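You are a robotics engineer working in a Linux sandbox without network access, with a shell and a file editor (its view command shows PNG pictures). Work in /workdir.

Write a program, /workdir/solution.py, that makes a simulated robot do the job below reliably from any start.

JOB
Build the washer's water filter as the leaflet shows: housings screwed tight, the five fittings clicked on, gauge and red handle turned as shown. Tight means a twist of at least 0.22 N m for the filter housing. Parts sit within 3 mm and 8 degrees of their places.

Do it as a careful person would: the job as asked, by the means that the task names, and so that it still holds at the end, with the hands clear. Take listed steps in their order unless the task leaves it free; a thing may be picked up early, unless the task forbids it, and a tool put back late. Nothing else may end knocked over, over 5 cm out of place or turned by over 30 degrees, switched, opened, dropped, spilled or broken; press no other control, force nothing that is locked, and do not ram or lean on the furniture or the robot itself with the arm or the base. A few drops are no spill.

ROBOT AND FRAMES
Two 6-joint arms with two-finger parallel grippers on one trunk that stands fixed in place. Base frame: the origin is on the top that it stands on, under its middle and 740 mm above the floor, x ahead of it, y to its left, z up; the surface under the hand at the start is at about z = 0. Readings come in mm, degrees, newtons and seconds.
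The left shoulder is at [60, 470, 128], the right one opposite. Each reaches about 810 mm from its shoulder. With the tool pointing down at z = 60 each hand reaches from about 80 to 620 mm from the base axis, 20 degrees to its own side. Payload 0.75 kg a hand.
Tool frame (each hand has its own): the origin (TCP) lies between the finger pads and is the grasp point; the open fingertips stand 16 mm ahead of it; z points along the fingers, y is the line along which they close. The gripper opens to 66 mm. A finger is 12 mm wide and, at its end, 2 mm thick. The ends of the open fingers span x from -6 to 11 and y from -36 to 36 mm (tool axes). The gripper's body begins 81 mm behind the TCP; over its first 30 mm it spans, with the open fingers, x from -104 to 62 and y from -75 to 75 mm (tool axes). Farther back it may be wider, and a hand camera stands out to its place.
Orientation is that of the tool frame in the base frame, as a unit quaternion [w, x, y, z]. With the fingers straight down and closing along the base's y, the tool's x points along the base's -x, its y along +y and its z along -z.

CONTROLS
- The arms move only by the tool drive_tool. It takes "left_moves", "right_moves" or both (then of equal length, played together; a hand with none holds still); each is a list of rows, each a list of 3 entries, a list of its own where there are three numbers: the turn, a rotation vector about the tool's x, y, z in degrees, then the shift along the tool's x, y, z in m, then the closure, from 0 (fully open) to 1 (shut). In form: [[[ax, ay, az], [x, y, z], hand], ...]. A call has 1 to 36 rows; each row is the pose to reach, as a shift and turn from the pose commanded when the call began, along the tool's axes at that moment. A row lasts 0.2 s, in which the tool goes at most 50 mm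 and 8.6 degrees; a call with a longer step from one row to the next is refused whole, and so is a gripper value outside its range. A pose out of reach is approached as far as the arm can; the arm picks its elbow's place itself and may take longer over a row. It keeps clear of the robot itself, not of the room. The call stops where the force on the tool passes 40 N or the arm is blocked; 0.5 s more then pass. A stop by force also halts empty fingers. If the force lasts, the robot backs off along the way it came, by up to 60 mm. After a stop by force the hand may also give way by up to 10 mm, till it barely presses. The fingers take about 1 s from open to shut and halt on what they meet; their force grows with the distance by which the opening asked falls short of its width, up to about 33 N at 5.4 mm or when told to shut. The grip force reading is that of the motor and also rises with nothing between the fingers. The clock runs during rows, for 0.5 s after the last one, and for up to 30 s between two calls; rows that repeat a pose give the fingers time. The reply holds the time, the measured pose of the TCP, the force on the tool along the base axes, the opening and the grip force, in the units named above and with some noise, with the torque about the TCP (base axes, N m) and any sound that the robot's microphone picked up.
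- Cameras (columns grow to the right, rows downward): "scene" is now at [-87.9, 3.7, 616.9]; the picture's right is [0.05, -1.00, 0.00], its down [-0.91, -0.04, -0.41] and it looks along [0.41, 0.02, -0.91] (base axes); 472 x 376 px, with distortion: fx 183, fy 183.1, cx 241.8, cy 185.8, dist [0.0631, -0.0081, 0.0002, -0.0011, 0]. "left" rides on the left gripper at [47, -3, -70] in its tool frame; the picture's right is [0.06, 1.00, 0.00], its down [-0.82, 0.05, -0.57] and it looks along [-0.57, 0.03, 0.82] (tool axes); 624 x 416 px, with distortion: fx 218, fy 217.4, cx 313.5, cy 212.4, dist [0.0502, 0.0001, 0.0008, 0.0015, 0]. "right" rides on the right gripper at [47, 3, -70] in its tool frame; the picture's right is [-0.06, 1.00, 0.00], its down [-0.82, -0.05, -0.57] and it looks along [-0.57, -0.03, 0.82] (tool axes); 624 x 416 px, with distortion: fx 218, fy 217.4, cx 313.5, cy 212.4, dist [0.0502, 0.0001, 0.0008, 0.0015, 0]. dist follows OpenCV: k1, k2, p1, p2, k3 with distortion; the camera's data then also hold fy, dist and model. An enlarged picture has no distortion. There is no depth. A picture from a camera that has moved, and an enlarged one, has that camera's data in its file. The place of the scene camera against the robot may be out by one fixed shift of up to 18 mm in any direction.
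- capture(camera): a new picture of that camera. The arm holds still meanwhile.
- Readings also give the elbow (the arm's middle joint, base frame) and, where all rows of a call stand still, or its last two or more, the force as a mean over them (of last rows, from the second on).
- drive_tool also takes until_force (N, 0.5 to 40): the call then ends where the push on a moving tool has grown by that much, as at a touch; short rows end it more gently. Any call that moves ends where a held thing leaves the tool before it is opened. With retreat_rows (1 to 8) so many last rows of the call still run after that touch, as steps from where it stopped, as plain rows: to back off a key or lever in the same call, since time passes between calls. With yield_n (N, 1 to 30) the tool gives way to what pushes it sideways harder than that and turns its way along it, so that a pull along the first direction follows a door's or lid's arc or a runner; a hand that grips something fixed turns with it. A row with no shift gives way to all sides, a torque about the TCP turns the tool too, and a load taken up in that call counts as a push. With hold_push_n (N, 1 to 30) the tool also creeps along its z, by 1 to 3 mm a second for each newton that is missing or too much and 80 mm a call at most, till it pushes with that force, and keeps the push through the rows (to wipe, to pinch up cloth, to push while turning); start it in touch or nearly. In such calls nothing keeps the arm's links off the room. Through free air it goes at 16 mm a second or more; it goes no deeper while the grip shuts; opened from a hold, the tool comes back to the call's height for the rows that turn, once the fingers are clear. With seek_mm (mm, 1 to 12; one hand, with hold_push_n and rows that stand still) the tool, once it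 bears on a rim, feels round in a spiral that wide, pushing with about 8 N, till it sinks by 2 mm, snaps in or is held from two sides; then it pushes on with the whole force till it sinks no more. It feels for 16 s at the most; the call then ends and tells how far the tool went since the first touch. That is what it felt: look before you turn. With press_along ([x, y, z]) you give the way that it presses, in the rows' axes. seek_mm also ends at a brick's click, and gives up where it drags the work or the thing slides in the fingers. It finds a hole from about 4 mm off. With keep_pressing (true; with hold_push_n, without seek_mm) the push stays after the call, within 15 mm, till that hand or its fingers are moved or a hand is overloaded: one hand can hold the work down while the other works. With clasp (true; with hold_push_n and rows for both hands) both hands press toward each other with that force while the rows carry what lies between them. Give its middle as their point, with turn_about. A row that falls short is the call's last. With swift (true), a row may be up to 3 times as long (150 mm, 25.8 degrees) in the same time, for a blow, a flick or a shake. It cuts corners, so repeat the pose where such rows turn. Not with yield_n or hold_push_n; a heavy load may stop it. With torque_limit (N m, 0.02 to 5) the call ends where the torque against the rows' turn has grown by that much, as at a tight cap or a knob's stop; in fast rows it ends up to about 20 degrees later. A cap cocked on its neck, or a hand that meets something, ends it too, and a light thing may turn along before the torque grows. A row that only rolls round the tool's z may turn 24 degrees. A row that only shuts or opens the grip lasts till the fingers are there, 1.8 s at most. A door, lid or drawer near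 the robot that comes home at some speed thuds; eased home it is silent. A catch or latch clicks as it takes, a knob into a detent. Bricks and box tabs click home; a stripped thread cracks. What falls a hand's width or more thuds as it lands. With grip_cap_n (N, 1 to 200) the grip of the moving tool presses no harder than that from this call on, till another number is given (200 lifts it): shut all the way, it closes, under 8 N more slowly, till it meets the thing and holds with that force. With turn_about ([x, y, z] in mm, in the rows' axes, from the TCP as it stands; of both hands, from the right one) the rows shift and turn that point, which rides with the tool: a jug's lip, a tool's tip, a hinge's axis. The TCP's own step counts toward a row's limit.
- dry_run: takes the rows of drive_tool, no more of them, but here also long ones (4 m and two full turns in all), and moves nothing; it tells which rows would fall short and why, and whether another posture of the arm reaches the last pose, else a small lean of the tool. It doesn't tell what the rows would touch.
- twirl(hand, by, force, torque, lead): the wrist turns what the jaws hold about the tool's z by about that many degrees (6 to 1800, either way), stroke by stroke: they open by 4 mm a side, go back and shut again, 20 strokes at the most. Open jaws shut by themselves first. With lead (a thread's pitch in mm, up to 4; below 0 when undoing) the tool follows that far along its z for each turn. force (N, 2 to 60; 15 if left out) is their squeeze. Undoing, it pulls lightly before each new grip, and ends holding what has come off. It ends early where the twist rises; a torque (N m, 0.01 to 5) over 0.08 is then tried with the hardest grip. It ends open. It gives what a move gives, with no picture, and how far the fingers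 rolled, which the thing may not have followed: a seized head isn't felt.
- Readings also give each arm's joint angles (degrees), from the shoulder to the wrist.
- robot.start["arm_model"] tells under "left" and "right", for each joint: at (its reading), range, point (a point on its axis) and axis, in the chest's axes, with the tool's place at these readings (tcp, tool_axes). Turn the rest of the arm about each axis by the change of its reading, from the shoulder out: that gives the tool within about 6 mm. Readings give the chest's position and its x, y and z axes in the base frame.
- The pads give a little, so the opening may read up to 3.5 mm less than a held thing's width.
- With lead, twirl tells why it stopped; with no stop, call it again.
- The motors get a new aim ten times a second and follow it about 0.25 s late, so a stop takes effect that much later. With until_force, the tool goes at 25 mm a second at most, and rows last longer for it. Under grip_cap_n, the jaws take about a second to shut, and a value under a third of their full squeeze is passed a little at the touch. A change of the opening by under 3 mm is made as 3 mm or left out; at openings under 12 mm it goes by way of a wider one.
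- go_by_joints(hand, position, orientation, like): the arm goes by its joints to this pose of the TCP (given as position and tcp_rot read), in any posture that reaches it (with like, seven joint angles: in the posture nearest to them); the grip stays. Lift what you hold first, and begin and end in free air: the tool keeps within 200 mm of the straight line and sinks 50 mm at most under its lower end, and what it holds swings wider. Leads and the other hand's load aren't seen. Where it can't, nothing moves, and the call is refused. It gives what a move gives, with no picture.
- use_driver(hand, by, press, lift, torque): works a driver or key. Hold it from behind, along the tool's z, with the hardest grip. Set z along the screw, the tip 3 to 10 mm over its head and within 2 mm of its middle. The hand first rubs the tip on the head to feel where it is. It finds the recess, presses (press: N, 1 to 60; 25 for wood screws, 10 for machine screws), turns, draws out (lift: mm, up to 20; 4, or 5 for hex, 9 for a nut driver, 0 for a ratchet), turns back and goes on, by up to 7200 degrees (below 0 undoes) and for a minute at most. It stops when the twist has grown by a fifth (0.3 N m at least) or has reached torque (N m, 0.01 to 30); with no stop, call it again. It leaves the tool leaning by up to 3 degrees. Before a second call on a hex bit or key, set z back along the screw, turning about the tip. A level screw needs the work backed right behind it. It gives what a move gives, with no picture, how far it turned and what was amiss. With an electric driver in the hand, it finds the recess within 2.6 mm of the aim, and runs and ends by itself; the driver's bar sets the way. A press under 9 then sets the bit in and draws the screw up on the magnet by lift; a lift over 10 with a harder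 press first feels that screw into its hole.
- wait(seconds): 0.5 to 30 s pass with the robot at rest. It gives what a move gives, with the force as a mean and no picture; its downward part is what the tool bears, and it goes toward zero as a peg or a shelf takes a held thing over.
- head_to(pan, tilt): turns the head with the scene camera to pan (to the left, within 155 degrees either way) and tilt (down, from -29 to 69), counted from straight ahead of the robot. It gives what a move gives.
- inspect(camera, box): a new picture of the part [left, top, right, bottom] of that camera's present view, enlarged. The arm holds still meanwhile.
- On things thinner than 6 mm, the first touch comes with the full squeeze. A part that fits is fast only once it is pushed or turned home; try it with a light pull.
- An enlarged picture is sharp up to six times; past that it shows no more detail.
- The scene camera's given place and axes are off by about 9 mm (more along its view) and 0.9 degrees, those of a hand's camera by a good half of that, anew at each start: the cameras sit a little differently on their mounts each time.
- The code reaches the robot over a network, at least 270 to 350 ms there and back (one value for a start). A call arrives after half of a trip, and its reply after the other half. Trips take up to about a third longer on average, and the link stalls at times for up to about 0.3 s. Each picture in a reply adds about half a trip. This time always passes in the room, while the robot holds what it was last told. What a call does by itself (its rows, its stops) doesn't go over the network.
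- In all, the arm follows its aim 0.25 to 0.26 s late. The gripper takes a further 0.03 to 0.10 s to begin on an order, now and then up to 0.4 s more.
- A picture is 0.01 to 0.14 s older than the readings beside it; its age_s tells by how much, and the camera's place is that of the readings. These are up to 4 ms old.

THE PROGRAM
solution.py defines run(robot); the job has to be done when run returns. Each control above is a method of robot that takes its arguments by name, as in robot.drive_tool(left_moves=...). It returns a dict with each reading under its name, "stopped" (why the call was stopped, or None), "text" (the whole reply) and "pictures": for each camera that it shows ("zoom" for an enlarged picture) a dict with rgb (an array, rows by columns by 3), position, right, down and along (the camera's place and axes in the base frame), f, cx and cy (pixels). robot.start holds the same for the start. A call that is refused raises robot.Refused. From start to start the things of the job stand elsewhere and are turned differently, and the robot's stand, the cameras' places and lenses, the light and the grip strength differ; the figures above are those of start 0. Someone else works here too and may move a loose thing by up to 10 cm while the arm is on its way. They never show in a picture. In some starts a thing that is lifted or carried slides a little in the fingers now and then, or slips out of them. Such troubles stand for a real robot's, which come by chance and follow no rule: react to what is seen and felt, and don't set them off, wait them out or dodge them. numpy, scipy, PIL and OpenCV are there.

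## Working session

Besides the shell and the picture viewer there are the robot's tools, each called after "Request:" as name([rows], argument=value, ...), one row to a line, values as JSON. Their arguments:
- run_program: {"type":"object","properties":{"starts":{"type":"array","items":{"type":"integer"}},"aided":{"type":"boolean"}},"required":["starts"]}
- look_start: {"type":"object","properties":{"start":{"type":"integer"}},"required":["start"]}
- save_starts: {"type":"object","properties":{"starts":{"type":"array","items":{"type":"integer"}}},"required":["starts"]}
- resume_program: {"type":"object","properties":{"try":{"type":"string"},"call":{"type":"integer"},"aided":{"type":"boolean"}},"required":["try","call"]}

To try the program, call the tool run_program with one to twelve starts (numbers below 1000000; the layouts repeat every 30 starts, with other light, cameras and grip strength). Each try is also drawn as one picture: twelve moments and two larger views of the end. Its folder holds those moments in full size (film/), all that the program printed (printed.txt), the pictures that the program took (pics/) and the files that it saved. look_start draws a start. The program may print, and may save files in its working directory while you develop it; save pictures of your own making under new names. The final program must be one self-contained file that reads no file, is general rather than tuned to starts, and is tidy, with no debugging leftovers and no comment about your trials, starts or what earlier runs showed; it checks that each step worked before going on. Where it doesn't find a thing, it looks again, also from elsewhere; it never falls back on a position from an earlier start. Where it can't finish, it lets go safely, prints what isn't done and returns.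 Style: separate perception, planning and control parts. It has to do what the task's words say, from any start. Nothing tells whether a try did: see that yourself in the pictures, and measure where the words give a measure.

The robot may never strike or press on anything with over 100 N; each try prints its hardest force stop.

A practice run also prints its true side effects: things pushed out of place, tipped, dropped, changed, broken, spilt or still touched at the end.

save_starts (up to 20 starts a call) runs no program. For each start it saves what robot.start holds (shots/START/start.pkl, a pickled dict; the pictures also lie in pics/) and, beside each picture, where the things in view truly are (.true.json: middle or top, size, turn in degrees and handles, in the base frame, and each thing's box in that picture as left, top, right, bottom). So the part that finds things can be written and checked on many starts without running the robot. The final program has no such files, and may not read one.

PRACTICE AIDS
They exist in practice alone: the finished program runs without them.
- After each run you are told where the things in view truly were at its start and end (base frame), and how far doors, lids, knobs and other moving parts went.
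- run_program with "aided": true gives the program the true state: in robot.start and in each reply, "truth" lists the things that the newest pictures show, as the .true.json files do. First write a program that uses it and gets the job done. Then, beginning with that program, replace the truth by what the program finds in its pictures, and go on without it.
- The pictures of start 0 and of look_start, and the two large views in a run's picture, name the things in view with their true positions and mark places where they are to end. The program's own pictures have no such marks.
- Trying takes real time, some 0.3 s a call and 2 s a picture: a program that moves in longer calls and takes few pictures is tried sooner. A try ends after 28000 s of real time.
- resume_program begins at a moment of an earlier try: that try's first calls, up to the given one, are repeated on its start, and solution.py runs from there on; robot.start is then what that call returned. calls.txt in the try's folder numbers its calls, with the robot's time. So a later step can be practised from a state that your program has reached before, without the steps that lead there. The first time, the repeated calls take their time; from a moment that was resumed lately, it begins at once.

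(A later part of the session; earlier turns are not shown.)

```bash
cd /workdir; wc -l src/*.py x/*.py; cat src/p_job.py
```

```text
    82 src/a_geometry.py
   116 src/b_solids.py
   143 src/c_models.py
   193 src/d_edges.py
   168 src/e_kinematics.py
   209 src/f_finder.py
   162 src/g_world.py
   233 src/h_planner.py
   201 src/k_drive.py
   192 src/m_eyes.py
   505 src/p_job.py
   102 x/base.py
    55 x/common.py
    45 x/devlog.py
     7 x/devrun.py
    29 x/e1.py
    11 x/e10.py
    14 x/e11.py
    28 x/e12.py
    45 x/e2.py
    40 x/e3.py
    13 x/e4.py
    46 x/e5.py
    12 x/e6.py
    21 x/e7.py
    22 x/e8.py
    19 x/e9.py
     8 x/head.py
    81 x/rig.py
    15 x/top.py
  2817 total
# ======================================================================================
# Control: taking, putting down and mounting the parts
# ======================================================================================

TIGHT_TWIST, ROLL_FRICTION = 0.36, 0.07     # N m, as the motors tell them
NUDGE = (1.0, 1.0, 0.4)                     # how far work on the manifold may shift and turn it


@dataclass
class Hold:
    """A part in a hand, with its pose in the tool's frame."""
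    hand: Hand
    part: Part
    grasp: Grasp
    held: np.ndarray

    def pose(self):
        return self.hand.pose() @ self.held

    def body(self):
        return self.part.kind.solids, self.pose()

    def slipped(self):
        return self.hand.reading("width") < min(self.grasp.width / 2, 8)

    def actual_grasp(self):
        return replace(self.grasp, tool=inverse(self.held))


class Builder:
    def __init__(self, robot):
        self.link = Link(robot)
        self.calibration = Calibration(robot.start)
        self.world = World(self.calibration, self.reaches)
        self.hands = {name: Hand(self.link, self.calibration, name) for name in HANDS}
        self.eyes = Eyes(self.link, self.world, self.hands)
        self.hold = None
        DEV.attach(self)  #D

    # ---------------------------------------------------------------- getting about

    def room(self, hand):
        other = next(other for other in self.hands.values() if other is not hand)
        return Room(hand.arm, self.world.things() + self.world.fixtures() + arm_bodies(other.arm, other.joints(), OPEN_WIDTH))

    def travel(self, hand, T):
        load = apply(self.hold.held, self.hold.part.kind.skin) if self.hold else None
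        opening = max(hand.opening, hand.reading("width"))
        hand.follow(self.room(hand).route(hand.joints(), hand.goal(T), opening, load))

    def rest_pose(self, hand):
        side = np.sign(hand.arm.shoulder[1])
        return pose((230, side * 520, 300), tool_axes(side * 15))

    def park(self, *hands):
        for hand in hands:
            if np.linalg.norm((hand.pose() - self.rest_pose(hand))[:3, 3]) > 40:
                self.travel(hand, self.rest_pose(hand))

    def use(self, name):
        self.park(*[hand for hand in self.hands.values() if hand.name != name])
        return self.hands[name]

    def reaches(self, name, T):
        return (self.hands[name] if self.hold else self.use(name)).reaches(T)

    # ---------------------------------------------------------------- getting to know the table

    def viewpoint(self, hand, spot, back, turn, tilt, height):
        """A pose that looks at a spot from the hand's own side, moved towards the shoulder till it is free."""
        room, home = self.room(hand), unit((hand.arm.shoulder - spot) * [1, 1, 0])
        axes = tool_axes(heading(-home) + np.sign(hand.arm.shoulder[1]) * turn, tilt)
        for further, higher in itertools.product(range(0, 200, 20), (0, 40)):
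            T = pose(spot + home * (back + further) + UP * (height + higher), axes)
            q = hand.arm.joints(T)
            if hand.arm.slack(q) > 8 and min(room.gaps(q, OPEN_WIDTH)) > 25:
                return T

    def calibrate(self, hand):
        """Look at the manifold from six sides, which shows the arm's errors."""
        looks = ((110, 0, 0, 190), (110, -80, 0, 150), (60, 80, 0, 150), (40, 0, 25, 150), (120, 30, -25, 170), (170, -30, 15, 150))
        for look in looks:
            T = self.viewpoint(hand, self.world.manifold()[:3, 3], *look)
            if T is not None:
                self.travel(hand, T)
                view = self.eyes.view(hand.name)
                self.eyes.sight_fingers(hand.name, view)
                self.eyes.sight_manifold(hand.name, view)
        self.calibration.refit()
        self.park(hand)

    def prepare(self):
        eyes = self.eyes
        for hand in self.hands.values():
            hand.resync()
            hand.follow([hand.goal(self.rest_pose(hand))])
        for pan, tilt in ((0, 61), (15, 69), (-15, 50)):
            self.link.call("head_to", pan=pan, tilt=tilt)
            table = eyes.table_view()
            if eyes.find_manifold("scene", table, 4.0):
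                break
        else:
            raise Trouble("the manifold is not to be seen")
        eyes.find_furniture(table, 4.0)
        eyes.survey(table, 3.0)
        for hand in self.hands.values():
            self.calibrate(hand)
        for part in self.world.parts:
            part.pose = None
        eyes.sight_manifold("scene", table)
        eyes.find_furniture(table, 1.0)
        eyes.survey(table)
        DEV.note("state", self.calibration.state)  #D

    def resurvey(self):
        self.park(*self.hands.values())
        table = self.eyes.table_view()
        self.calibration.loosen((2, 2, 1))
        self.eyes.sight_manifold("scene", table)
        self.eyes.survey(table)

    def hunt(self, kind, everywhere=False):
        """Search for a missing part with the hand cameras from all sides, first where it was lost."""
        missing, spots = len(self.world.missing(kind)), [self.world.lost_at[kind]] if kind in self.world.lost_at else []
        if everywhere:
            spots.append(self.world.manifold()[:3, 3])
            spots += [np.array([x, side * y, 0]) for side in (-1, 1) for x, y in ((450, 130), (420, 420), (60, 180))]
        for spot, (turn, leaning) in itertools.product(spots, ((0, False), (110, False), (-110, False), (30, True))):
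            if len(self.world.missing(kind)) < max(missing, 1):
                return
            hand = self.use("left" if spot[1] > 0 else "right")
            T = self.viewpoint(hand, spot, 0, turn, 0, 200)
            if T is not None:
                hand.opening = OPEN_WIDTH
                self.travel(hand, T)
                self.eyes.find_parts(hand.name, self.eyes.view(hand.name), leaning=leaning)

    # ---------------------------------------------------------------- taking and putting down

    def take(self, move):
        """Pick a part up; gives False if it has to be planned anew because the part has moved."""
        hand, part, grasp, kind = self.use(move.hand), move.part, move.grasp, move.part.kind
        away, distance = approach(kind, part.pose, grasp)

        def above(height):
            return shifted(part.pose @ grasp.tool, away * height)

        hand.opening = grasp.opening()
        self.travel(hand, above(distance))
        if not self.eyes.sight_part(hand.name, part):
            return False
        hand.line(above(distance - 15))
        hand.line(above(14))
        if not self.eyes.sight_part(hand.name, part, closely=True):
            hand.line(shifted(hand.pose(), away * (distance - 14)))
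            return False
        self.pick(hand, part, grasp)
        return True

    def pick(self, hand, part, grasp):
        """From just above a part, close in on it, grip it and lift it."""
        away, distance = approach(part.kind, part.pose, grasp)
        T = part.pose @ grasp.tool
        hand.settle(shifted(T, 7 * away), T, 1.5)
        hand.advance(T)
        width = hand.grip(0.0)
        DEV.status(hand, "  gripped")  #D
        if not max(grasp.width - 4.5, 1.5) < width < grasp.width + 3:
            raise Trouble(f"the fingers closed to {width} mm on the {part.kind.name}")
        held = inverse(hand.pose()) @ part.pose
        held[1, 3] -= apply(held, apply(grasp.tool, PAD))[1]
        self.hold, part.pose = Hold(hand, part, grasp, held), None
        hand.line(shifted(hand.pose(), away * distance))
        self.check_hold()

    def check_hold(self, view=None):
        hold = self.hold
        hand, kind = hold.hand, hold.part.kind
        if hold.slipped():
            raise Trouble(f"the {kind.name} has slipped out of the fingers")
        hold.held = self.eyes.sight_held(hand.name, view or self.eyes.view(hand.name), kind, hold.held)

    def let_go(self, opening, away, distance):
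        hand, self.hold = self.hold.hand, None
        hand.withdraw(opening, away * distance)

    def put_down(self, postures, at, aside=None):
        hold = self.hold
        hand, part = hold.hand, hold.part
        planner = Planner(self.world, part, at)
        wishes = [(grasp, posture, where) for where in (aside, hand.arm.shoulder) for posture in postures
                  for grasp in (hold.actual_grasp(), hold.grasp)]
        rests = (planner.put_down(hand.name, *wish)[1] for wish in wishes)
        rest = next((T for T in rests if T is not None), None)
        if rest is None:
            raise Trouble(f"there is no room to put the {part.kind.name} down")
        away, distance = approach(part.kind, rest, hold.grasp)

        def above(height):
            return shifted(rest @ inverse(hold.held), UP * height)

        DEV.note("  put down at", rest[:3, 3], posture_of(rest))  #D
        self.travel(hand, above(distance))
        hand.line(above(20))
        self.check_hold()
        hand.settle(above(7), above(0), 2.5)
        for height in (0.5, -1.5, -3.5, -5.5, -7.5):
            hand.advance(above(height))
            DEV.status(hand, f"    lowered {height} {(hand.pose() - above(0))[:3, 3]}")  #D
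            if (hand.pose() - above(height))[2, 3] > 2.0:
                break
        part.pose = shifted(rest, (hold.pose() - rest)[:3, 3] * [1, 1, 0])
        self.let_go(hold.grasp.opening(), away, distance)
        self.eyes.sight_part(hand.name, part)

    # ---------------------------------------------------------------- mounting

    def press_down(self, hand, part, tool_at, height_now, end, entry, most):
        """Go down to the end, a fitting till it snaps, with no more force than it takes and with little before
        the entry is passed, steering against any drift. Gives the height reached."""
        heard, push, drift, height = len(self.link.sounds), 0.0, np.zeros(3), height_now()
        end -= 3.0 if part.kind in FITTINGS else 0.5
        for _ in range(40):
            try:
                hand.advance(shifted(tool_at(max(height - 3.5, end - 0.5)), -drift), push)
            except Halted:
                if height > entry - 2.5:
                    raise
            before, height = height, min(height, height_now())
            DEV.status(hand, f"    push {push} height {height:.1f} off {(hand.pose() - tool_at(height))[:2, 3]}")  #D
            if "snap" in " ".join(self.link.sounds[heard:]):
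                part.snapped = True
                return end
            entered, stuck, force = height < entry - 2.5, before - height < 1.0, hand.reading("wrist_force")
            off = (hand.pose() - tool_at(height))[:3, 3] * [1, 1, 0]
            drift = np.clip(drift + 0.7 * entered * (off - np.clip(off, -0.7, 0.7)), -4, 4)
            push += 4.0 * stuck
            strained = force[2] > most + 8 or self.hold and np.linalg.norm(force) > 34
            at_end = height < end + 2 * (part.kind in CARTRIDGES and stuck and push > 16)
            if at_end or push > (most if entered else 5.0) or strained and stuck or not hand.in_step:
                break
        return height

    def line_up(self, seat, height, offset=(0, 0)):
        """Bring the held part over its seat, by sight; gives the tool's pose for each height, and the present height."""
        hold = self.hold
        hand, kind = hold.hand, hold.part.kind

        def tool_at(z):
            return M @ pose((*(seat[:2, 3] + offset), z), seat[:3, :3]) @ inverse(hold.held)

        for look in range(4):
            view = self.eyes.view(hand.name)
            M = self.eyes.sight_manifold(hand.name, view, [hold.body()])
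            if M is None:
                raise Trouble("the manifold is not where it was")
            self.check_hold(view)
            miss = difference(hold.pose(), tool_at(height) @ hold.held)
            DEV.note("    miss", miss)  #D
            if np.linalg.norm(miss[:2]) > 25 or angle_between(hold.held[:3, 2], inverse(hold.grasp.tool)[:3, 2]) > 20:
                raise Trouble(f"the {kind.name} can't be lined up with its seat")
            if np.linalg.norm(miss[:2]) < 2.5 and miss[2] < 9 and np.linalg.norm(miss[3:]) < 2.5:
                break
            hand.line(tool_at(height + 5))
        hand.settle(tool_at(height), tool_at(height - 15))
        return tool_at, lambda: (inverse(M) @ hold.pose())[2, 3]

    def mount(self, at):
        """Set the held part on its seat and push it as far as the grip allows."""
        hold = self.hold
        hand, part, kind = hold.hand, hold.part, hold.part.kind
        cost, seat = Planner(self.world, part, at).seating(hand.name, hold.grasp)
        if cost == np.inf:
            raise Trouble(f"the hand can't reach the seat of the {kind.name}")
        over = self.world.manifold() @ shifted(seat, UP * (kind.entry - kind.home + (14 if kind is HOUSING else 22)))
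        self.travel(hand, over @ inverse(hold.held))
        entry, end, most = kind.entry, kind.home, 24.0
        if kind is COLLAR:
            entry, end, most = CUP_TOP + 1, CUP_TOP - 2.5, 4.0
        if kind is HOUSING:
            tool_at, _ = self.line_up(seat, entry + 6)
            hand.line(tool_at(CUP_TOP + 10))
            entry, end, most = CUP_TOP, THREAD_TOP, 5.0
        for offset in ((0, 0), (0, 0), (1, 0), (-1, 0), (0, 1), (0, -1)):
            tool_at, height_now = self.line_up(seat, entry + 4, offset)
            if self.press_down(hand, part, tool_at, height_now, end, entry, most) < entry - 2.5:
                break
            hand.line(tool_at(entry + 9))
        else:
            raise Trouble(f"the {kind.name} does not go onto its seat")
        part.seat = seat
        self.calibration.loosen(NUDGE)
        self.let_go(14.0 if kind is COLLAR else hold.grasp.opening(), UP, 32)

    def press_home(self, hand, part, rise):
        """Press on the top of a mounted part with the fingertips."""
        kind, M = part.kind, self.world.manifold()
        axes = tool_axes(heading(hand.pose()[:3, 1]) - 90)

        def tool_at(z):
            return pose(apply(M, (*part.seat[:2, 3], z + kind.height)) - axes @ (3.6, 0, FINGERTIP), axes)

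        start = max(kind.entry - kind.height if kind is COLLAR else 0, kind.home + max(rise, 0)) + 5
        hand.line(tool_at(start + 12))
        hand.grip(kind.press)
        hand.settle(tool_at(start), tool_at(start - 15))
        self.calibration.loosen(NUDGE)
        self.press_down(hand, part, tool_at, lambda: start + (hand.pose() - tool_at(start))[2, 3], kind.home, np.inf,
                        12.0 if kind is COLLAR else 36.0)
        hand.withdraw(kind.press, (tool_at(start + 18) - hand.pose())[:3, 3])
        hand.grip(OPEN_WIDTH)

    def level_collar(self, part, T):
        """Press a collar that hangs at T down by its high side; if that side lies on the rim, set it on anew."""
        at, uphill = tuple(part.seat[:2, 3]), unit(UP - T[2, 2] * T[:3, 2])
        hand = self.hover(part, (heading(uphill) + 90, heading(uphill) - 90))
        wall = apply(T, UP * COLLAR.height / 2) + 25 * uphill
        if wall[2] < CUP_TOP + 2:
            return self.press_home(hand, part, T[2, 3] - COLLAR.home)
        across = hand.pose()[:3, 1]
        grasp = grasp_at(COLLAR, heading(across) - 90, side=-np.sign(across @ uphill))
        part.seat, part.pose = None, pose(wall - 25 * unit(uphill * [1, 1, 0]) - UP * COLLAR.height / 2)
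        hand.opening = 13.0
        hand.line(shifted(part.pose @ grasp.tool, UP * 18))
        self.pick(hand, part, grasp)
        self.mount(at)

    def hover(self, part, yaws=SPINS):
        """Bring the best hand above a mounted part, with one of these headings."""
        planner = Planner(self.world, part, tuple(part.seat[:2, 3]))
        name = min(HANDS, key=lambda name: planner.access(name, yaws)[0])
        cost, T = planner.access(name, yaws)
        if cost == np.inf:
            raise Trouble(f"neither hand gets above the {part.kind.name}")
        hand = self.use(name)
        hand.opening = OPEN_WIDTH
        self.travel(hand, T)
        return hand

    def hand_above(self, part):
        spot = (self.world.manifold() @ part.seat)[:2, 3]
        near = [hand for hand in self.hands.values() if np.linalg.norm(hand.pose()[:2, 3] - spot) < 45]
        return near[0] if near else self.hover(part)

    def finish(self, part):
        """See that a mounted part is home, and help it there."""
        kind, at = part.kind, tuple(part.seat[:2, 3])
        for attempt in range(5):
            hand = self.hand_above(part)
            offset = self.eyes.sight_seated(hand.name, part)
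            if part.snapped:
                return
            if offset is None:
                self.world.lose(part, hand.pose()[:3, 3])
                raise Trouble(f"the {kind.name} is not on its seat")
            T = nudged(self.world.manifold() @ part.seat, offset)
            if kind is HOUSING:
                return self.screw(hand, part)
            if kind is COLLAR and offset[2] < 3.0 or kind in CARTRIDGES and offset[2] < (2.0 if attempt else 1.3):
                return
            if kind is COLLAR:
                self.level_collar(part, T)
            elif kind in HEADED and abs(offset[5]) > 6:
                part.pose, part.seat = T, None
                self.install(kind, at)
            else:
                self.press_home(hand, part, offset[2])
        raise Trouble(f"the {kind.name} does not go home")

    # ---------------------------------------------------------------- screwing

    def screw(self, hand, part):
        """Turn a housing in strokes until it is tight, and see that it has gone down all the way."""
        for _ in range(14):
            tight = self.stroke(hand, part)
            self.calibration.loosen(NUDGE)
            if tight:
                offset = self.eyes.sight_seated(hand.name, part)
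                if offset is None or offset[2] < 2.5:
                    return
                raise Trouble("the housing has jammed on its thread")
        raise Trouble("the housing does not get tight")

    def stroke(self, hand, part):
        """Grip the housing and roll the wrist as far as there is room, near the thread's end in small steps.
        Gives whether the twist has risen to that of a tight housing."""
        sense, M = hand.arm.sense, self.world.manifold()

        def tool_at(roll, rise=0.0):
            mouth = np.interp(part.turned, (0, THREAD_TURN), (THREAD_TOP, HOUSING.home))
            q = hand.arm.joints(pose(apply(M, (*part.seat[:2, 3], mouth + 79 + rise)), tool_axes(0)))
            return hand.arm.tool([*q[:5], sense * roll])

        room = Room(hand.arm, self.world.things(without=part) + self.world.fixtures())
        roll, last = longest_run(range(-155, 156, 10), lambda roll: min(room.gaps(hand.arm.joints(tool_at(roll)), OPEN_WIDTH)) > 3)
        if last - roll < 40:
            raise Trouble("there is no room to turn the housing")
        hand.opening = OPEN_WIDTH
        self.travel(hand, tool_at(roll, 34))
        M = self.eyes.sight_manifold(hand.name, self.eyes.view(hand.name))
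        if M is None:
            raise Trouble("the manifold is not where it was")
        hand.line(tool_at(roll, 8))
        hand.settle(tool_at(roll, 4), tool_at(roll, -4))
        hand.advance(tool_at(roll))
        if abs(hand.grip(0.0) - HOUSING.width) > 4:
            raise Trouble("the housing is not between the fingers")
        hand.way[5], twist = sense, 0.0
        while roll < last and twist < TIGHT_TWIST:
            remaining = THREAD_TURN - 10 - part.turned
            step = min(last - roll, 1.0 if twist > 0.12 else float(np.clip(remaining, 2.0 if remaining > -50 else 4.0, 80.0)))
            roll, part.turned = roll + step, part.turned + step
            hand.advance(tool_at(roll), 8.0)
            twist = hand.reading("wrist_torque")[2] - ROLL_FRICTION
            DEV.status(hand, f"    turned {part.turned} lag {roll - sense * hand.arm.joints(hand.pose())[5]:.1f} off {(hand.pose() - tool_at(roll))[:3, 3]}")  #D
        hand.withdraw(OPEN_WIDTH, UP * 34)
        return twist >= TIGHT_TWIST

    # ---------------------------------------------------------------- the job

    def clear_hand(self, hand, gently):
        """Leave whatever a hand was doing, with its fingers empty and clear."""
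        hold = self.hold if self.hold and self.hold.hand is hand else None
        if hold and hold.slipped():
            self.world.lose(hold.part, hand.pose()[:3, 3])
            self.world.adopt(hold.part, hold.pose())
            hold = self.hold = None
        if hold and not gently:
            hand.touch_down()
            self.world.lose(hold.part, hand.pose()[:3, 3])
            hold = self.hold = None
        if not hold and hand.opening < hand.reading("width") - 1:
            hand.grip(min(OPEN_WIDTH, hand.reading("width") + 16))
        if not hand.in_step or hand.pose()[2, 3] < 200:
            hand.back_off(50)
        if hold:
            self.put_down((UPRIGHT, LYING), None, hand.arm.shoulder)

    def recover(self):
        """Get both hands empty and out of the way, and look at the table afresh."""
        self.world.setbacks += [(hand.name, hand.pose()) for hand in self.hands.values()]
        for attempt in range(4):
            try:
                for hand in self.hands.values():
                    self.clear_hand(hand, gently=attempt < 2)
                self.resurvey()
                for kind in list(self.world.lost_at):
                    self.hunt(kind)
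                return
            except Trouble as trouble:
                print(f"While clearing the hands: {trouble}")
                DEV.note("TROUBLE in recover", trouble)  #D

    def install(self, kind, at):
        """Bring a loose part onto its seat, by as many moves as it takes."""
        for _ in range(12):
            if self.world.missing(kind) == self.world.loose(kind):
                self.hunt(kind, everywhere=True)
            for part in self.world.loose(kind):
                if part.pose is not None:
                    self.world.adopt(part, part.pose)
            if self.world.mounted(kind, at):
                return self.world.mounted(kind, at)
            move = plan_move(self.world, kind, at)
            DEV.note(f" move {move.part.kind.name} {move.hand} lean {move.grasp.lean} cost {move.cost:.1f} -> {move.posture}")  #D
            if not self.take(move):
                continue
            if move.posture is None:
                self.mount(at)
                return move.part
            self.put_down([move.posture], at if move.aside is None else None, move.aside)
        raise Trouble(f"the {kind.name} does not get to its seat")

    def complete(self, kind, at):
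        """Try a step up to three times; gives whether it is done."""
        for attempt in range(3):
            DEV.note(f"== {kind.name} {at} attempt {attempt}")  #D
            try:
                self.finish(self.world.mounted(kind, at) or self.install(kind, at))
                return True
            except Trouble as trouble:
                print(f"{kind.name}: {trouble}")
                DEV.note("TROUBLE", trouble)  #D
                self.recover()
        return False

    def build(self):
        """Work through the leaflet, leaving open any cup that lacks a part; gives the steps not done."""
        self.prepare()
        undone = []
        for stage in STAGES:
            blocked = [step for step in stage if any(step[1] == at for _, at in undone)]
            failed = [step for step in stage if step not in blocked and not self.complete(*step)]
            undone += blocked + [step for step in failed if not self.complete(*step)]
        self.park(*self.hands.values())
        return undone


def run(robot):
    try:
        undone = Builder(robot).build()
    except Trouble as trouble:
        print(f"The water filter is not finished: {trouble}")
    else:
        print("Not done: " + ", ".join(kind.name for kind, _ in undone) if undone else "The water filter is built.")
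```

```bash
cd /workdir; cat src/m_eyes.py src/f_finder.py
```

```text
# ======================================================================================
# Perception: keeping the world and the calibration up to date with the three cameras
# ======================================================================================

SEARCH_ORDER = (SEDIMENT, CARBON, RESIN, HOUSING, COLLAR, GAUGE, HANDLE, OUTLET, INLET, CAP)


def convincing(kind, find):
    large = find.area > 0.12 * kind.radius * max(kind.radius, kind.height)
    return large and find.share > 0.33 and find.score > (0.5 if askew(find.pose) else 0.4)


class Eyes:
    def __init__(self, link, world, hands):
        self.link, self.world, self.hands, self.calibration = link, world, hands, world.calibration
        self.balance = {name: white_balance(View(picture)) for name, picture in link.robot.start["pictures"].items()}

    def view(self, name, box=None):
        reply = self.link.call("capture", camera=name) if box is None else self.link.call("inspect", camera=name, box=box)
        return View(next(iter(reply["pictures"].values())), self.balance[name])

    def camera(self, name, view):
        return self.calibration.camera(name, view.stated)

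    def robot(self, name):
        """The robot's bodies that a camera may see."""
        bodies = []
        for hand in self.hands.values():
            if hand.name == name:
                bodies.append((gripper_solids(hand.reading("width"))[:4], hand.pose()))
            else:
                bodies += arm_bodies(hand.arm, hand.joints(), hand.reading("width"))
        return bodies

    def scan(self, name, view, things, doubt=1.0):
        scan = Scan(view, self.camera(name, view), things, self.world.fixtures() + self.robot(name), doubt)
        if self.world.table is not None:
            scan.keep_within(self.world.table)
        return scan

    # ---------------------------------------------------------------- the head camera

    def table_view(self):
        """The whole table from above, joined from enlarged pictures."""
        views = [self.view("scene")]
        whole = views[0]
        for x, y in itertools.product((90, 420), (-435, -145, 145, 435)):
            corners = list(itertools.product((x - 200, x + 200), (y - 180, y + 180), (0, 60)))
            pixels = np.clip(whole.project(apply(inverse(whole.stated), corners)), 0, [whole.width, whole.height])
            views.append(self.view("scene", [*pixels.min(0).tolist(), *pixels.max(0).tolist()]))
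        return overhead(views)

    def find_manifold(self, name, view, doubt):
        scan = self.scan(name, view, [], doubt)
        finds = [find for find in scan.search(MANIFOLD, lambda spot: 0.0, 3) if find.score > 0.4]
        DEV.note("  manifold search", [(round(f.area), round(f.score, 2)) for f in finds])  #D
        if finds:
            spot = scan.ground(scan.pixel(apply(finds[0].pose, UP * PLATE_TOP)), PLATE_TOP)
            self.calibration.place_manifold(pose(spot, finds[0].pose[:3, :3]))
        return bool(finds)

    def find_furniture(self, view, doubt):
        """Find the leaflet's board and the table's edges."""
        self.world.leaflet = self.world.table = None
        scan = self.scan("scene", view, self.world.things(), doubt)
        self.world.table = scan.table_edges()
        for find in scan.search(LEAFLET, lambda spot: 0.0, 2)[:1]:
            R = rot_z(heading(find.pose[:, 0]))
            foot = LEAFLET.solids[0].corners[0] * [0, 1, 1]
            self.world.leaflet = pose(scan.ground(scan.pixel(apply(find.pose, foot)), foot[2]) - R @ (foot + [0, 6, 0]), R)

    def find_parts(self, name, view, doubt=1.0, leaning=False):
        """Look for the loose parts whose places aren't known."""
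        scan = self.scan(name, view, self.world.things(), doubt)
        for kind in SEARCH_ORDER:
            for part in self.world.missing(kind):
                finds = [find for find in scan.search(kind, self.world.floor, leaning=leaning) if convincing(kind, find)]
                if finds:
                    part.pose = self.with_dial(kind, scan, finds[0].pose)
                    scan.explain([(kind.solids, part.pose)])
                    DEV.found(part, finds[0])  #D

    def survey(self, view, doubt=1.0):
        """Find all loose parts afresh; those that are hidden now keep the places where they were seen."""
        before = [(part.kind, part.pose) for part in self.world.loose() if part.pose is not None]
        for part in self.world.loose():
            part.pose = None
        self.find_parts("scene", view, doubt)
        eye, bodies = self.camera("scene", view)[:3, 3], self.world.things() + self.robot("scene") + self.world.stand
        for kind, T in before:
            lost, towards = self.world.missing(kind), kind.middle(T) - eye
            if lost and cast(bodies, eye, unit(towards)[None])[0][0] < np.linalg.norm(towards) - kind.radius - kind.height:
                lost[0].pose = T

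    # ---------------------------------------------------------------- the hand cameras

    def sight_fingers(self, name, view):
        """Learn how a hand's camera is mounted from the outline of the open fingers."""
        nominal, solids = self.calibration.nominal[name], finger_solids(self.hands[name].reading("width"))
        prior = carried(spread(4, 0.5), inverse(nominal))
        fits = [fit_body(view, solids, inverse(nudged(nominal, [0, 0, z, 0, 0, 0])), prior, reach=24) for z in range(-20, 21, 4)]
        fit = max(fits, key=lambda fit: fit.edges)
        DEV.note("  fingers", name, round(fit.score, 2), fit.edges, difference(inverse(fit.pose), nominal))  #D
        if fit.score > 0.45:
            self.calibration.update(self.calibration.tool_in(name), fit, spread(0.3, 0.25))

    def sight_manifold(self, name, view, load=()):
        """Refine the calibration by a view of the manifold. Gives its pose as this view shows it, as it is known
        if little of it shows, or None if it isn't there."""
        predict = self.calibration.manifold_in(name, view.stated)
        for attempt in range(3):
            guess, doubt = self.calibration.expect(predict)
            wobble, back = carried(self.calibration.WOBBLE, guess), inverse(self.camera(name, view))
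            others = [(solids, back @ T) for solids, T in self.world.things()[1:] + self.robot(name) + list(load)]
            pixels = 3 * math.sqrt(np.trace(doubt[:3, :3]) + 4 * np.trace(doubt[3:, 3:])) * view.f[0] / abs(inverse(guess)[2, 3])
            fit = fit_body(view, MANIFOLD.solids, guess, 4 * (doubt + wobble), others, float(np.clip(pixels, 6, 40)))
            DEV.note("    manifold", name, round(fit.score, 2), fit.edges, "px", round(pixels), difference(fit.pose, guess))  #D
            if fit.edges > (8 if pixels < 12 else 25) and fit.score > 0.47 + 3.5 / fit.edges:
                self.calibration.update(predict, fit, wobble)
                return inverse(back) @ fit.pose
            if pixels < 16 and (fit.information is None or fit.score > 0.35 and fit.edges < 70):
                return self.world.manifold()
            if attempt == 0:
                self.calibration.loosen((8, 8, 3))
            elif attempt == 1 and not self.find_manifold(name, view, 3.0):
                return None

    def with_dial(self, kind, scan, T):
        """A standing gauge's pose turned as its dial shows; any other pose as it is."""
        yaw = dial_yaw(scan.view, inverse(scan.camera) @ T) if kind is GAUGE and posture_of(T) == UPRIGHT else None
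        return T @ pose(R=rot_z(yaw or 0.0))

    def sight_part(self, name, part, closely=False):
        """Refine a resting part's pose, or find where it has gone; gives whether it is about where it was."""
        kind, before = part.kind, part.pose
        scan = self.scan(name, self.view(name), self.world.things(without=part))
        guesses = [before]
        if not closely and kind in (HOUSING, CAP):
            guesses.append(before @ pose(UP * kind.height, rotation([0, 180, 0])))
        finds = [scan.refine(kind, T if closely else scan.match(kind, T, 14).pose, 2.5 if closely else 4.0) for T in guesses]
        find = finds[-1] if finds[-1].merit() > 1.1 * finds[0].merit() else finds[0]
        DEV.note("    part", [(round(f.area), round(float(f.share), 2), round(f.score, 2)) for f in finds], difference(find.pose, before), DEV.error(kind, find.pose))  #D
        if find.share < 0.15 or find.score < 0.4 or find.share + find.score < 0.85:
            others = [other for leaning in (False, True) for other in scan.search(kind, self.world.floor, leaning=leaning)
                      if np.linalg.norm(kind.middle(other.pose) - kind.middle(before)) < 150 and convincing(kind, other)]
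            find = max(others + [find], key=lambda find: find.merit() * (0.85 if askew(find.pose) else 1.0))
            DEV.note("    searched", round(find.area), round(float(find.share), 2), round(find.score, 2), difference(find.pose, before), DEV.error(kind, find.pose))  #D
        if find.share < 0.15 or find.score < 0.2 or find.share + find.score < 0.7:
            self.world.lose(part, kind.middle(before))
            raise Trouble(f"the {kind.name} is not where it was")
        part.pose = self.with_dial(kind, scan, find.pose)
        change = difference(part.pose, before)
        return np.linalg.norm(change[:3]) < 12 and np.linalg.norm(change[3:]) < 12

    def sight_held(self, name, view, kind, held):
        """Refine a held part's pose in the tool's frame, allowing that it has slid in the fingers."""
        mount, back = self.calibration.mount(name), inverse(self.camera(name, view))
        others = [(solids, back @ T) for solids, T in self.world.things() + self.robot(name)]
        pad = pose(PAD)
        about = inverse(pad) @ held

        def fitted(slide, shift, turn, reach):
            guess = inverse(mount) @ nudged(pad, slide) @ about
            prior = carried(spread(shift, turn), about) + spread(0, (0, 0, 6 * (kind is HANDLE)))
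            return fit_body(view, kind.solids, guess, prior, others, reach)

        fit = fitted(np.zeros(6), (1.2, 0.4, 1.2), (2.0, 1.0, 0.7) if kind is COLLAR else (0.3, 0.5, 0.5), 7)
        for turn in (0, -12, 12) if fit.score < 0.6 else (0,):
            wide = fitted(np.array([0, 0, 0, 0, turn, 0]), (5, 0.5, 5), (2 if kind is COLLAR else 0.3, 8, 1), 24)
            fit = wide if wide.score > fit.score + 0.12 and wide.edges > 1.15 * fit.edges else fit
        DEV.note("    held", round(fit.score, 2), fit.edges, difference(mount @ fit.pose, held), "g", (mount @ fit.pose)[:3, 3])  #D
        if fit.score < 0.3:
            return held
        yaw = dial_yaw(view, fit.pose) if kind is GAUGE and held[2, 2] < -0.7 else None
        return mount @ fit.pose @ pose(R=rot_z(yaw or 0.0))

    def sight_seated(self, name, part):
        """The mounted part's pose against its seat, or None if it doesn't show there."""
        view, kind = self.view(name), part.kind
        M = self.sight_manifold(name, view)
        if M is None:
            raise Trouble("the manifold is not where it was")
        scan = self.scan(name, view, self.world.things(part, M))
        back, prior = inverse(scan.camera), spread((0.7, 0.7, 3), (4, 4, 5) if kind is COLLAR else (0.7, 0.7, 5))
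        fits = [fit_body(view, kind.solids, back @ M @ part.seat @ T, prior, scan.bodies, 7) for T in perches(kind)]
        possible = [fit for fit in fits if kind.lowest(scan.camera @ fit.pose) > kind.home - 3]
        fit = max(possible or fits, key=lambda fit: fit.score * math.sqrt(fit.edges))
        T = scan.camera @ fit.pose
        offset, share = difference(self.with_dial(kind, scan, T), M @ part.seat), scan.match(kind, T).share
        DEV.note("    seated", round(fit.score, 2), fit.edges, offset, round(float(share), 2), DEV.seated(part))  #D
        white_topped = kind is GAUGE or kind in CARTRIDGES
        return offset if fit.score > 0.35 and (share > 0.03 or white_topped) else None
# ======================================================================================
# Perception: finding things by the colours that nothing known explains
# ======================================================================================

UPRIGHT, LYING, INVERTED = 0, 90, 180       # a posture is the angle between a part's axis and the vertical
NEEDLE = 225.0


def posture_of(T):
    return UPRIGHT if T[2, 2] > 0.7 else INVERTED if T[2, 2] < -0.7 else LYING


def askew(T):
    return abs(angle_between(T[:3, 2], UP) - posture_of(T)) > 4


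def resting(kind, tilt, spot, yaw, spin=0.0):
    """The pose of a thing that rests so tilted with its middle over the spot."""
    R = rot_z(yaw) @ rotation([tilt, 0, 0]) @ rot_z(spin)
    T = pose(spot - R[:, 2] * kind.height / 2, R)
    return shifted(T, UP * (spot[2] - kind.lowest(T)))


def stances(kind, leaning=False):
    """The tilts, headings and spins in which a thing rests on a level top, or else leans on something."""
    if kind is MANIFOLD:
        return [(UPRIGHT, yaw, 0) for yaw in range(0, 360, 6)]
    if kind is LEAFLET:
        return [(UPRIGHT, yaw, 0) for yaw in range(-120, -59, 3)]
    reversible = kind is COLLAR or kind in CARTRIDGES
    if leaning:
        spins = range(0, 180, 45) if kind is HANDLE else [0]
        return list(itertools.product(range(18, 90 if reversible else 180, 18), range(0, 360, 30), spins))
    ends = [UPRIGHT] if reversible else [UPRIGHT, INVERTED]
    sides = [LYING] + {GAUGE: [67], HANDLE: [127]}.get(kind, [])
    return ([(end, yaw, 0) for end in ends for yaw in (range(0, 180, 20) if kind is HANDLE else [0])]
            + [(side, yaw, 0) for side in sides for yaw in range(0, 180 * len(ends), 15)])


def perches(kind):
    """Poses against its seat in which a part may have stopped on its way down: the handle also turned, a collar askew."""
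    rises = np.arange(0, min(kind.entry - kind.home, 24) + 1, 4)
    poses = [pose(UP * rise, rot_z(yaw)) for rise in rises for yaw in (range(-80, 81, 20) if kind is HANDLE else [0])]
    for place, tilt in (((0, 0, 10.5), 11), ((1.5, 0, 13.5), 22)) if kind is COLLAR else ():
        poses += [pose(rot_z(yaw) @ place, rot_z(yaw) @ rot_y(tilt) @ rot_z(-yaw)) for yaw in range(0, 360, 45)]
    return poses


def tint(rgb):
    v = np.log(np.asarray(rgb, np.float32) + 10)
    return np.stack([v[..., 0] - v[..., 1], v[..., 2] - v[..., 1], v.mean(-1)], -1)


def resemblance(a, b, hue=0.2, light=0.5):
    return np.exp(-0.5 * np.sum(((a - b) / np.float32([hue, hue, light])) ** 2, -1))


@dataclass
class Find:
    """A thing's pose in the base frame, the area and share of it that show its colours, and the share of edges."""
    pose: np.ndarray
    area: float
    share: float
    score: float = 0.0

    def merit(self):
        return self.area * (self.score + 0.2)


class Scan:
    """A view at half size, with a map of how strange each pixel is, given the table and the known bodies."""

    def __init__(self, view, camera, bodies, shunned, doubt=1.0):
        self.view, self.camera, self.eye, self.doubt = view, camera, camera[:3, 3], doubt
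        self.tints = tint(cv2.resize(view.rgb, (view.width // 2, view.height // 2), interpolation=cv2.INTER_AREA))
        self.shape = self.tints.shape[:2]
        grid = np.stack(np.meshgrid(np.arange(self.shape[1]), np.arange(self.shape[0])), -1)
        self.rays = (view.rays(2 * grid + 0.5) @ camera[:3, :3].T).reshape(*self.shape, 3)
        self.even_out(grid / self.shape[::-1] - 0.5)
        self.strange = 1 - resemblance(self.tints, tint(TABLE), 0.05, 0.45)
        self.depth, self.bodies, self.gains = np.full(self.shape, np.inf), [], {}
        self.explain(shunned)
        self.open = cv2.dilate(np.isfinite(self.depth).astype(np.uint8), np.ones((9, 9))) == 0
        self.explain(bodies)

    def table_edges(self):
        """Lines on the table's plane that enclose the largest bare area."""
        bare = cv2.erode(((self.strange < 0.3) & np.isinf(self.depth)).astype(np.uint8), np.ones((7, 7)))
        outline = max(cv2.findContours(bare, cv2.RETR_EXTERNAL, cv2.CHAIN_APPROX_SIMPLE)[0], key=cv2.contourArea)
        corners = cv2.approxPolyDP(cv2.convexHull(outline), 2, True)[:, 0]
        return ConvexHull([self.ground(corner, 0.0)[:2] for corner in corners]).equations

    def keep_within(self, edges):
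        spots = self.eye[:2] + self.rays[..., :2] * (20 - self.eye[2]) / np.minimum(self.rays[..., 2:], -0.05)
        self.open &= (spots @ edges[:, :2].T + edges[:, 2]).max(-1) < 0

    def even_out(self, places):
        """Take the light's slow changes, as the bare table shows them, out of the tints."""
        x, y = places[..., 0], places[..., 1]
        terms, off = np.stack([1 + 0 * x, x, y, x * x, x * y, y * y], -1), self.tints - tint(TABLE)
        bare = resemblance(off, 0, 0.04, 0.6) > 0.5
        factors = np.linalg.solve(terms[bare].T @ terms[bare] + 20 * np.eye(6), terms[bare].T @ off[bare])
        self.tints = self.tints - (terms @ factors).astype(np.float32)

    def explain(self, bodies):
        depth, colour = cast(bodies, self.eye, self.rays.reshape(-1, 3))
        depth, tints = depth.reshape(self.shape), tint(colour).reshape(self.tints.shape)
        rows, columns = np.nonzero(depth < self.depth)
        for down, right in itertools.product((-2, 0, 2), repeat=2):
            at = np.clip(rows + down, 0, self.shape[0] - 1), np.clip(columns + right, 0, self.shape[1] - 1)
            self.strange[at] = np.minimum(self.strange[at], 1 - resemblance(self.tints[at], tints[rows, columns], 0.25, 0.6))
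        self.depth, self.gains = np.minimum(self.depth, depth), {}
        self.bodies += [(solids, inverse(self.camera) @ T) for solids, T in bodies]

    def gain(self, colour):
        """For each pixel, how much it speaks for a surface of this colour."""
        colour = tuple(colour)
        if colour not in self.gains:
            against = np.where(np.isfinite(self.depth), 0.2, 0.6)
            self.gains[colour] = self.strange * (1.1 * resemblance(self.tints, tint(colour)) - 0.1) - against * (1 - self.strange)
        return self.gains[colour]

    def pixel(self, points):
        return (self.view.project(apply(inverse(self.camera), points)) - 0.5) / 2

    def ground(self, pixel, height):
        """The point at this height that shows at the pixel."""
        ray = self.camera[:3, :3] @ self.view.rays(2 * np.asarray(pixel) + 0.5)[0]
        return self.eye + ray * (height - self.eye[2]) / min(ray[2], -0.05)

    def match(self, kind, T, reach=0.0):
        """Slide a thing over its support by up to reach, to where it explains the most."""
        middle = kind.middle(T)
        scale = self.view.f[0] / 2 / max((middle - self.eye) @ self.camera[:3, 2], 20)
        corners = self.pixel(apply(T, np.concatenate([solid.corners for solid in kind.solids])))
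        low, high = np.maximum(corners.min(0), 0).astype(int), np.minimum(corners.max(0) + 2, self.shape[::-1]).astype(int)
        stride = max(1, int(math.sqrt(np.prod(np.maximum(high - low, 0)) / 900)))
        rows, columns = np.mgrid[low[1]:max(high[1], low[1]):stride, low[0]:max(high[0], low[0]):stride].reshape(2, -1)
        depth, colour = cast([(kind.solids, T)], self.eye, self.rays[rows, columns])
        step = max(1, round(reach * scale / 10))
        line = np.arange(-int(reach * scale / step), int(reach * scale / step) + 1) * step
        shifts = np.stack(np.meshgrid(line, line), -1).reshape(-1, 2)
        total, shown = np.zeros(len(shifts)), np.zeros(len(shifts))
        for c in np.unique(colour[np.isfinite(depth)], axis=0):
            own = np.isfinite(depth) & np.all(colour == c, 1)
            r, k = rows[own, None] + shifts[:, 1], columns[own, None] + shifts[:, 0]
            at = np.clip(r, 0, self.shape[0] - 1), np.clip(k, 0, self.shape[1] - 1)
            seen = (r == at[0]) & (k == at[1]) & (self.depth[at] > depth[own, None])
            total, shown = total + np.sum(self.gain(c)[at] * seen, 0), shown + seen.sum(0)
        best = total.argmax()
        moved = self.ground(self.pixel(middle) + shifts[best], middle[2]) - middle if reach else 0.0
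        return Find(shifted(T, moved), total[best] * (stride / scale) ** 2, total[best] / max(shown[best], 1))

    def seeds(self, kind, count):
        """The middles of the largest patches that have one of the kind's key colours."""
        mask = (np.max([self.gain(colour) for colour in kind.keys], 0) > 0.45) & self.open
        _, _, stats, middles = cv2.connectedComponentsWithStats(cv2.morphologyEx(mask.astype(np.uint8), cv2.MORPH_OPEN, np.ones((2, 2))))
        order = 1 + np.argsort(-stats[1:, cv2.CC_STAT_AREA])
        return [middles[i] for i in order[:count] if stats[i, cv2.CC_STAT_AREA] >= 8]

    def refine(self, kind, T, shift=5.0, turn=8.0):
        """Fit a resting thing's edges, beginning at this pose."""
        middle = kind.middle(T)
        pixels = shift * self.view.f[0] / np.linalg.norm(middle - self.eye)
        rise, tilt = (5.0, 6.0) if askew(T) else (2.0 * self.doubt, 0.5 * self.doubt)
        prior = carried(spread((shift, shift, rise), (tilt, tilt, turn)), inverse(pose(middle)) @ T)
        if kind is HANDLE and posture_of(T) == LYING:
            prior[5, 5] += 8.0 ** 2
        fit = fit_body(self.view, kind.solids, inverse(self.camera) @ T, prior, self.bodies, max(4.0, 1.3 * pixels))
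        find = self.match(kind, self.camera @ fit.pose)
        find.score = fit.score if fit.edges >= 8 else 0.0
        return find

    def search(self, kind, floor, count=3, leaning=False):
        """Likely poses of things of this kind, the best first; floor gives the support's height at a spot."""
        finds, reach = [], 0.5 * max(kind.height, kind.radius) + 4
        for seed in self.seeds(kind, count):
            rough = []
            for tilt, yaw, spin in stances(kind, leaning):
                first = resting(kind, tilt, np.zeros(3), yaw, spin)
                lift = kind.middle(first)[2]
                level = floor(self.ground(seed, PLATE_TOP + lift))
                first = shifted(first, self.ground(seed, level + lift) - UP * lift)
                find = self.match(kind, first, reach)
                far = np.abs(find.pose - first).max() > 0.7 * reach
                rough.append(self.match(kind, find.pose, reach) if far else find)
            rough.sort(key=lambda find: -find.area)
            tried = []
            for find in rough:
                if find.share > 0.2 and find.area > 0.7 * rough[0].area and len(tried) < 3 + reach / 15 and all(
                        np.linalg.norm(difference(find.pose, T)[3:]) > min(40, 350 / reach + 1) for T in tried):
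                    tried.append(find.pose)
                    finds.append(self.refine(kind, self.match(kind, find.pose, 0.2 * reach + 2).pose, 4 + reach / 10))
        return sorted(finds, key=lambda find: -find.merit())


def dial_yaw(view, T):
    """By how much the gauge at T, in the camera's frame, is turned about its axis; None if its needle is unclear."""
    angles = np.radians(np.arange(360))
    spokes = np.linspace(4, 11.5, 12)[:, None, None] * np.stack([np.cos(angles), np.sin(angles), 0 * angles], 1)
    pixels = view.project(apply(T, spokes + UP * GAUGE.height))
    light = view.sample(pixels)[..., 0]
    dark = np.percentile(1 - light / np.median(light), 25, axis=0)
    best = int(dark.argmax())
    near = best + np.arange(-10, 11)
    weights = np.maximum(dark[near % 360] - dark[best] / 2, 0)
    if not view.inside(pixels).all() or dark[best] < 0.12 or np.roll(dark, -best)[20:-20].max() > 0.6 * dark[best]:
        return None
    return wrap(weights @ near / weights.sum() - NEEDLE)
```

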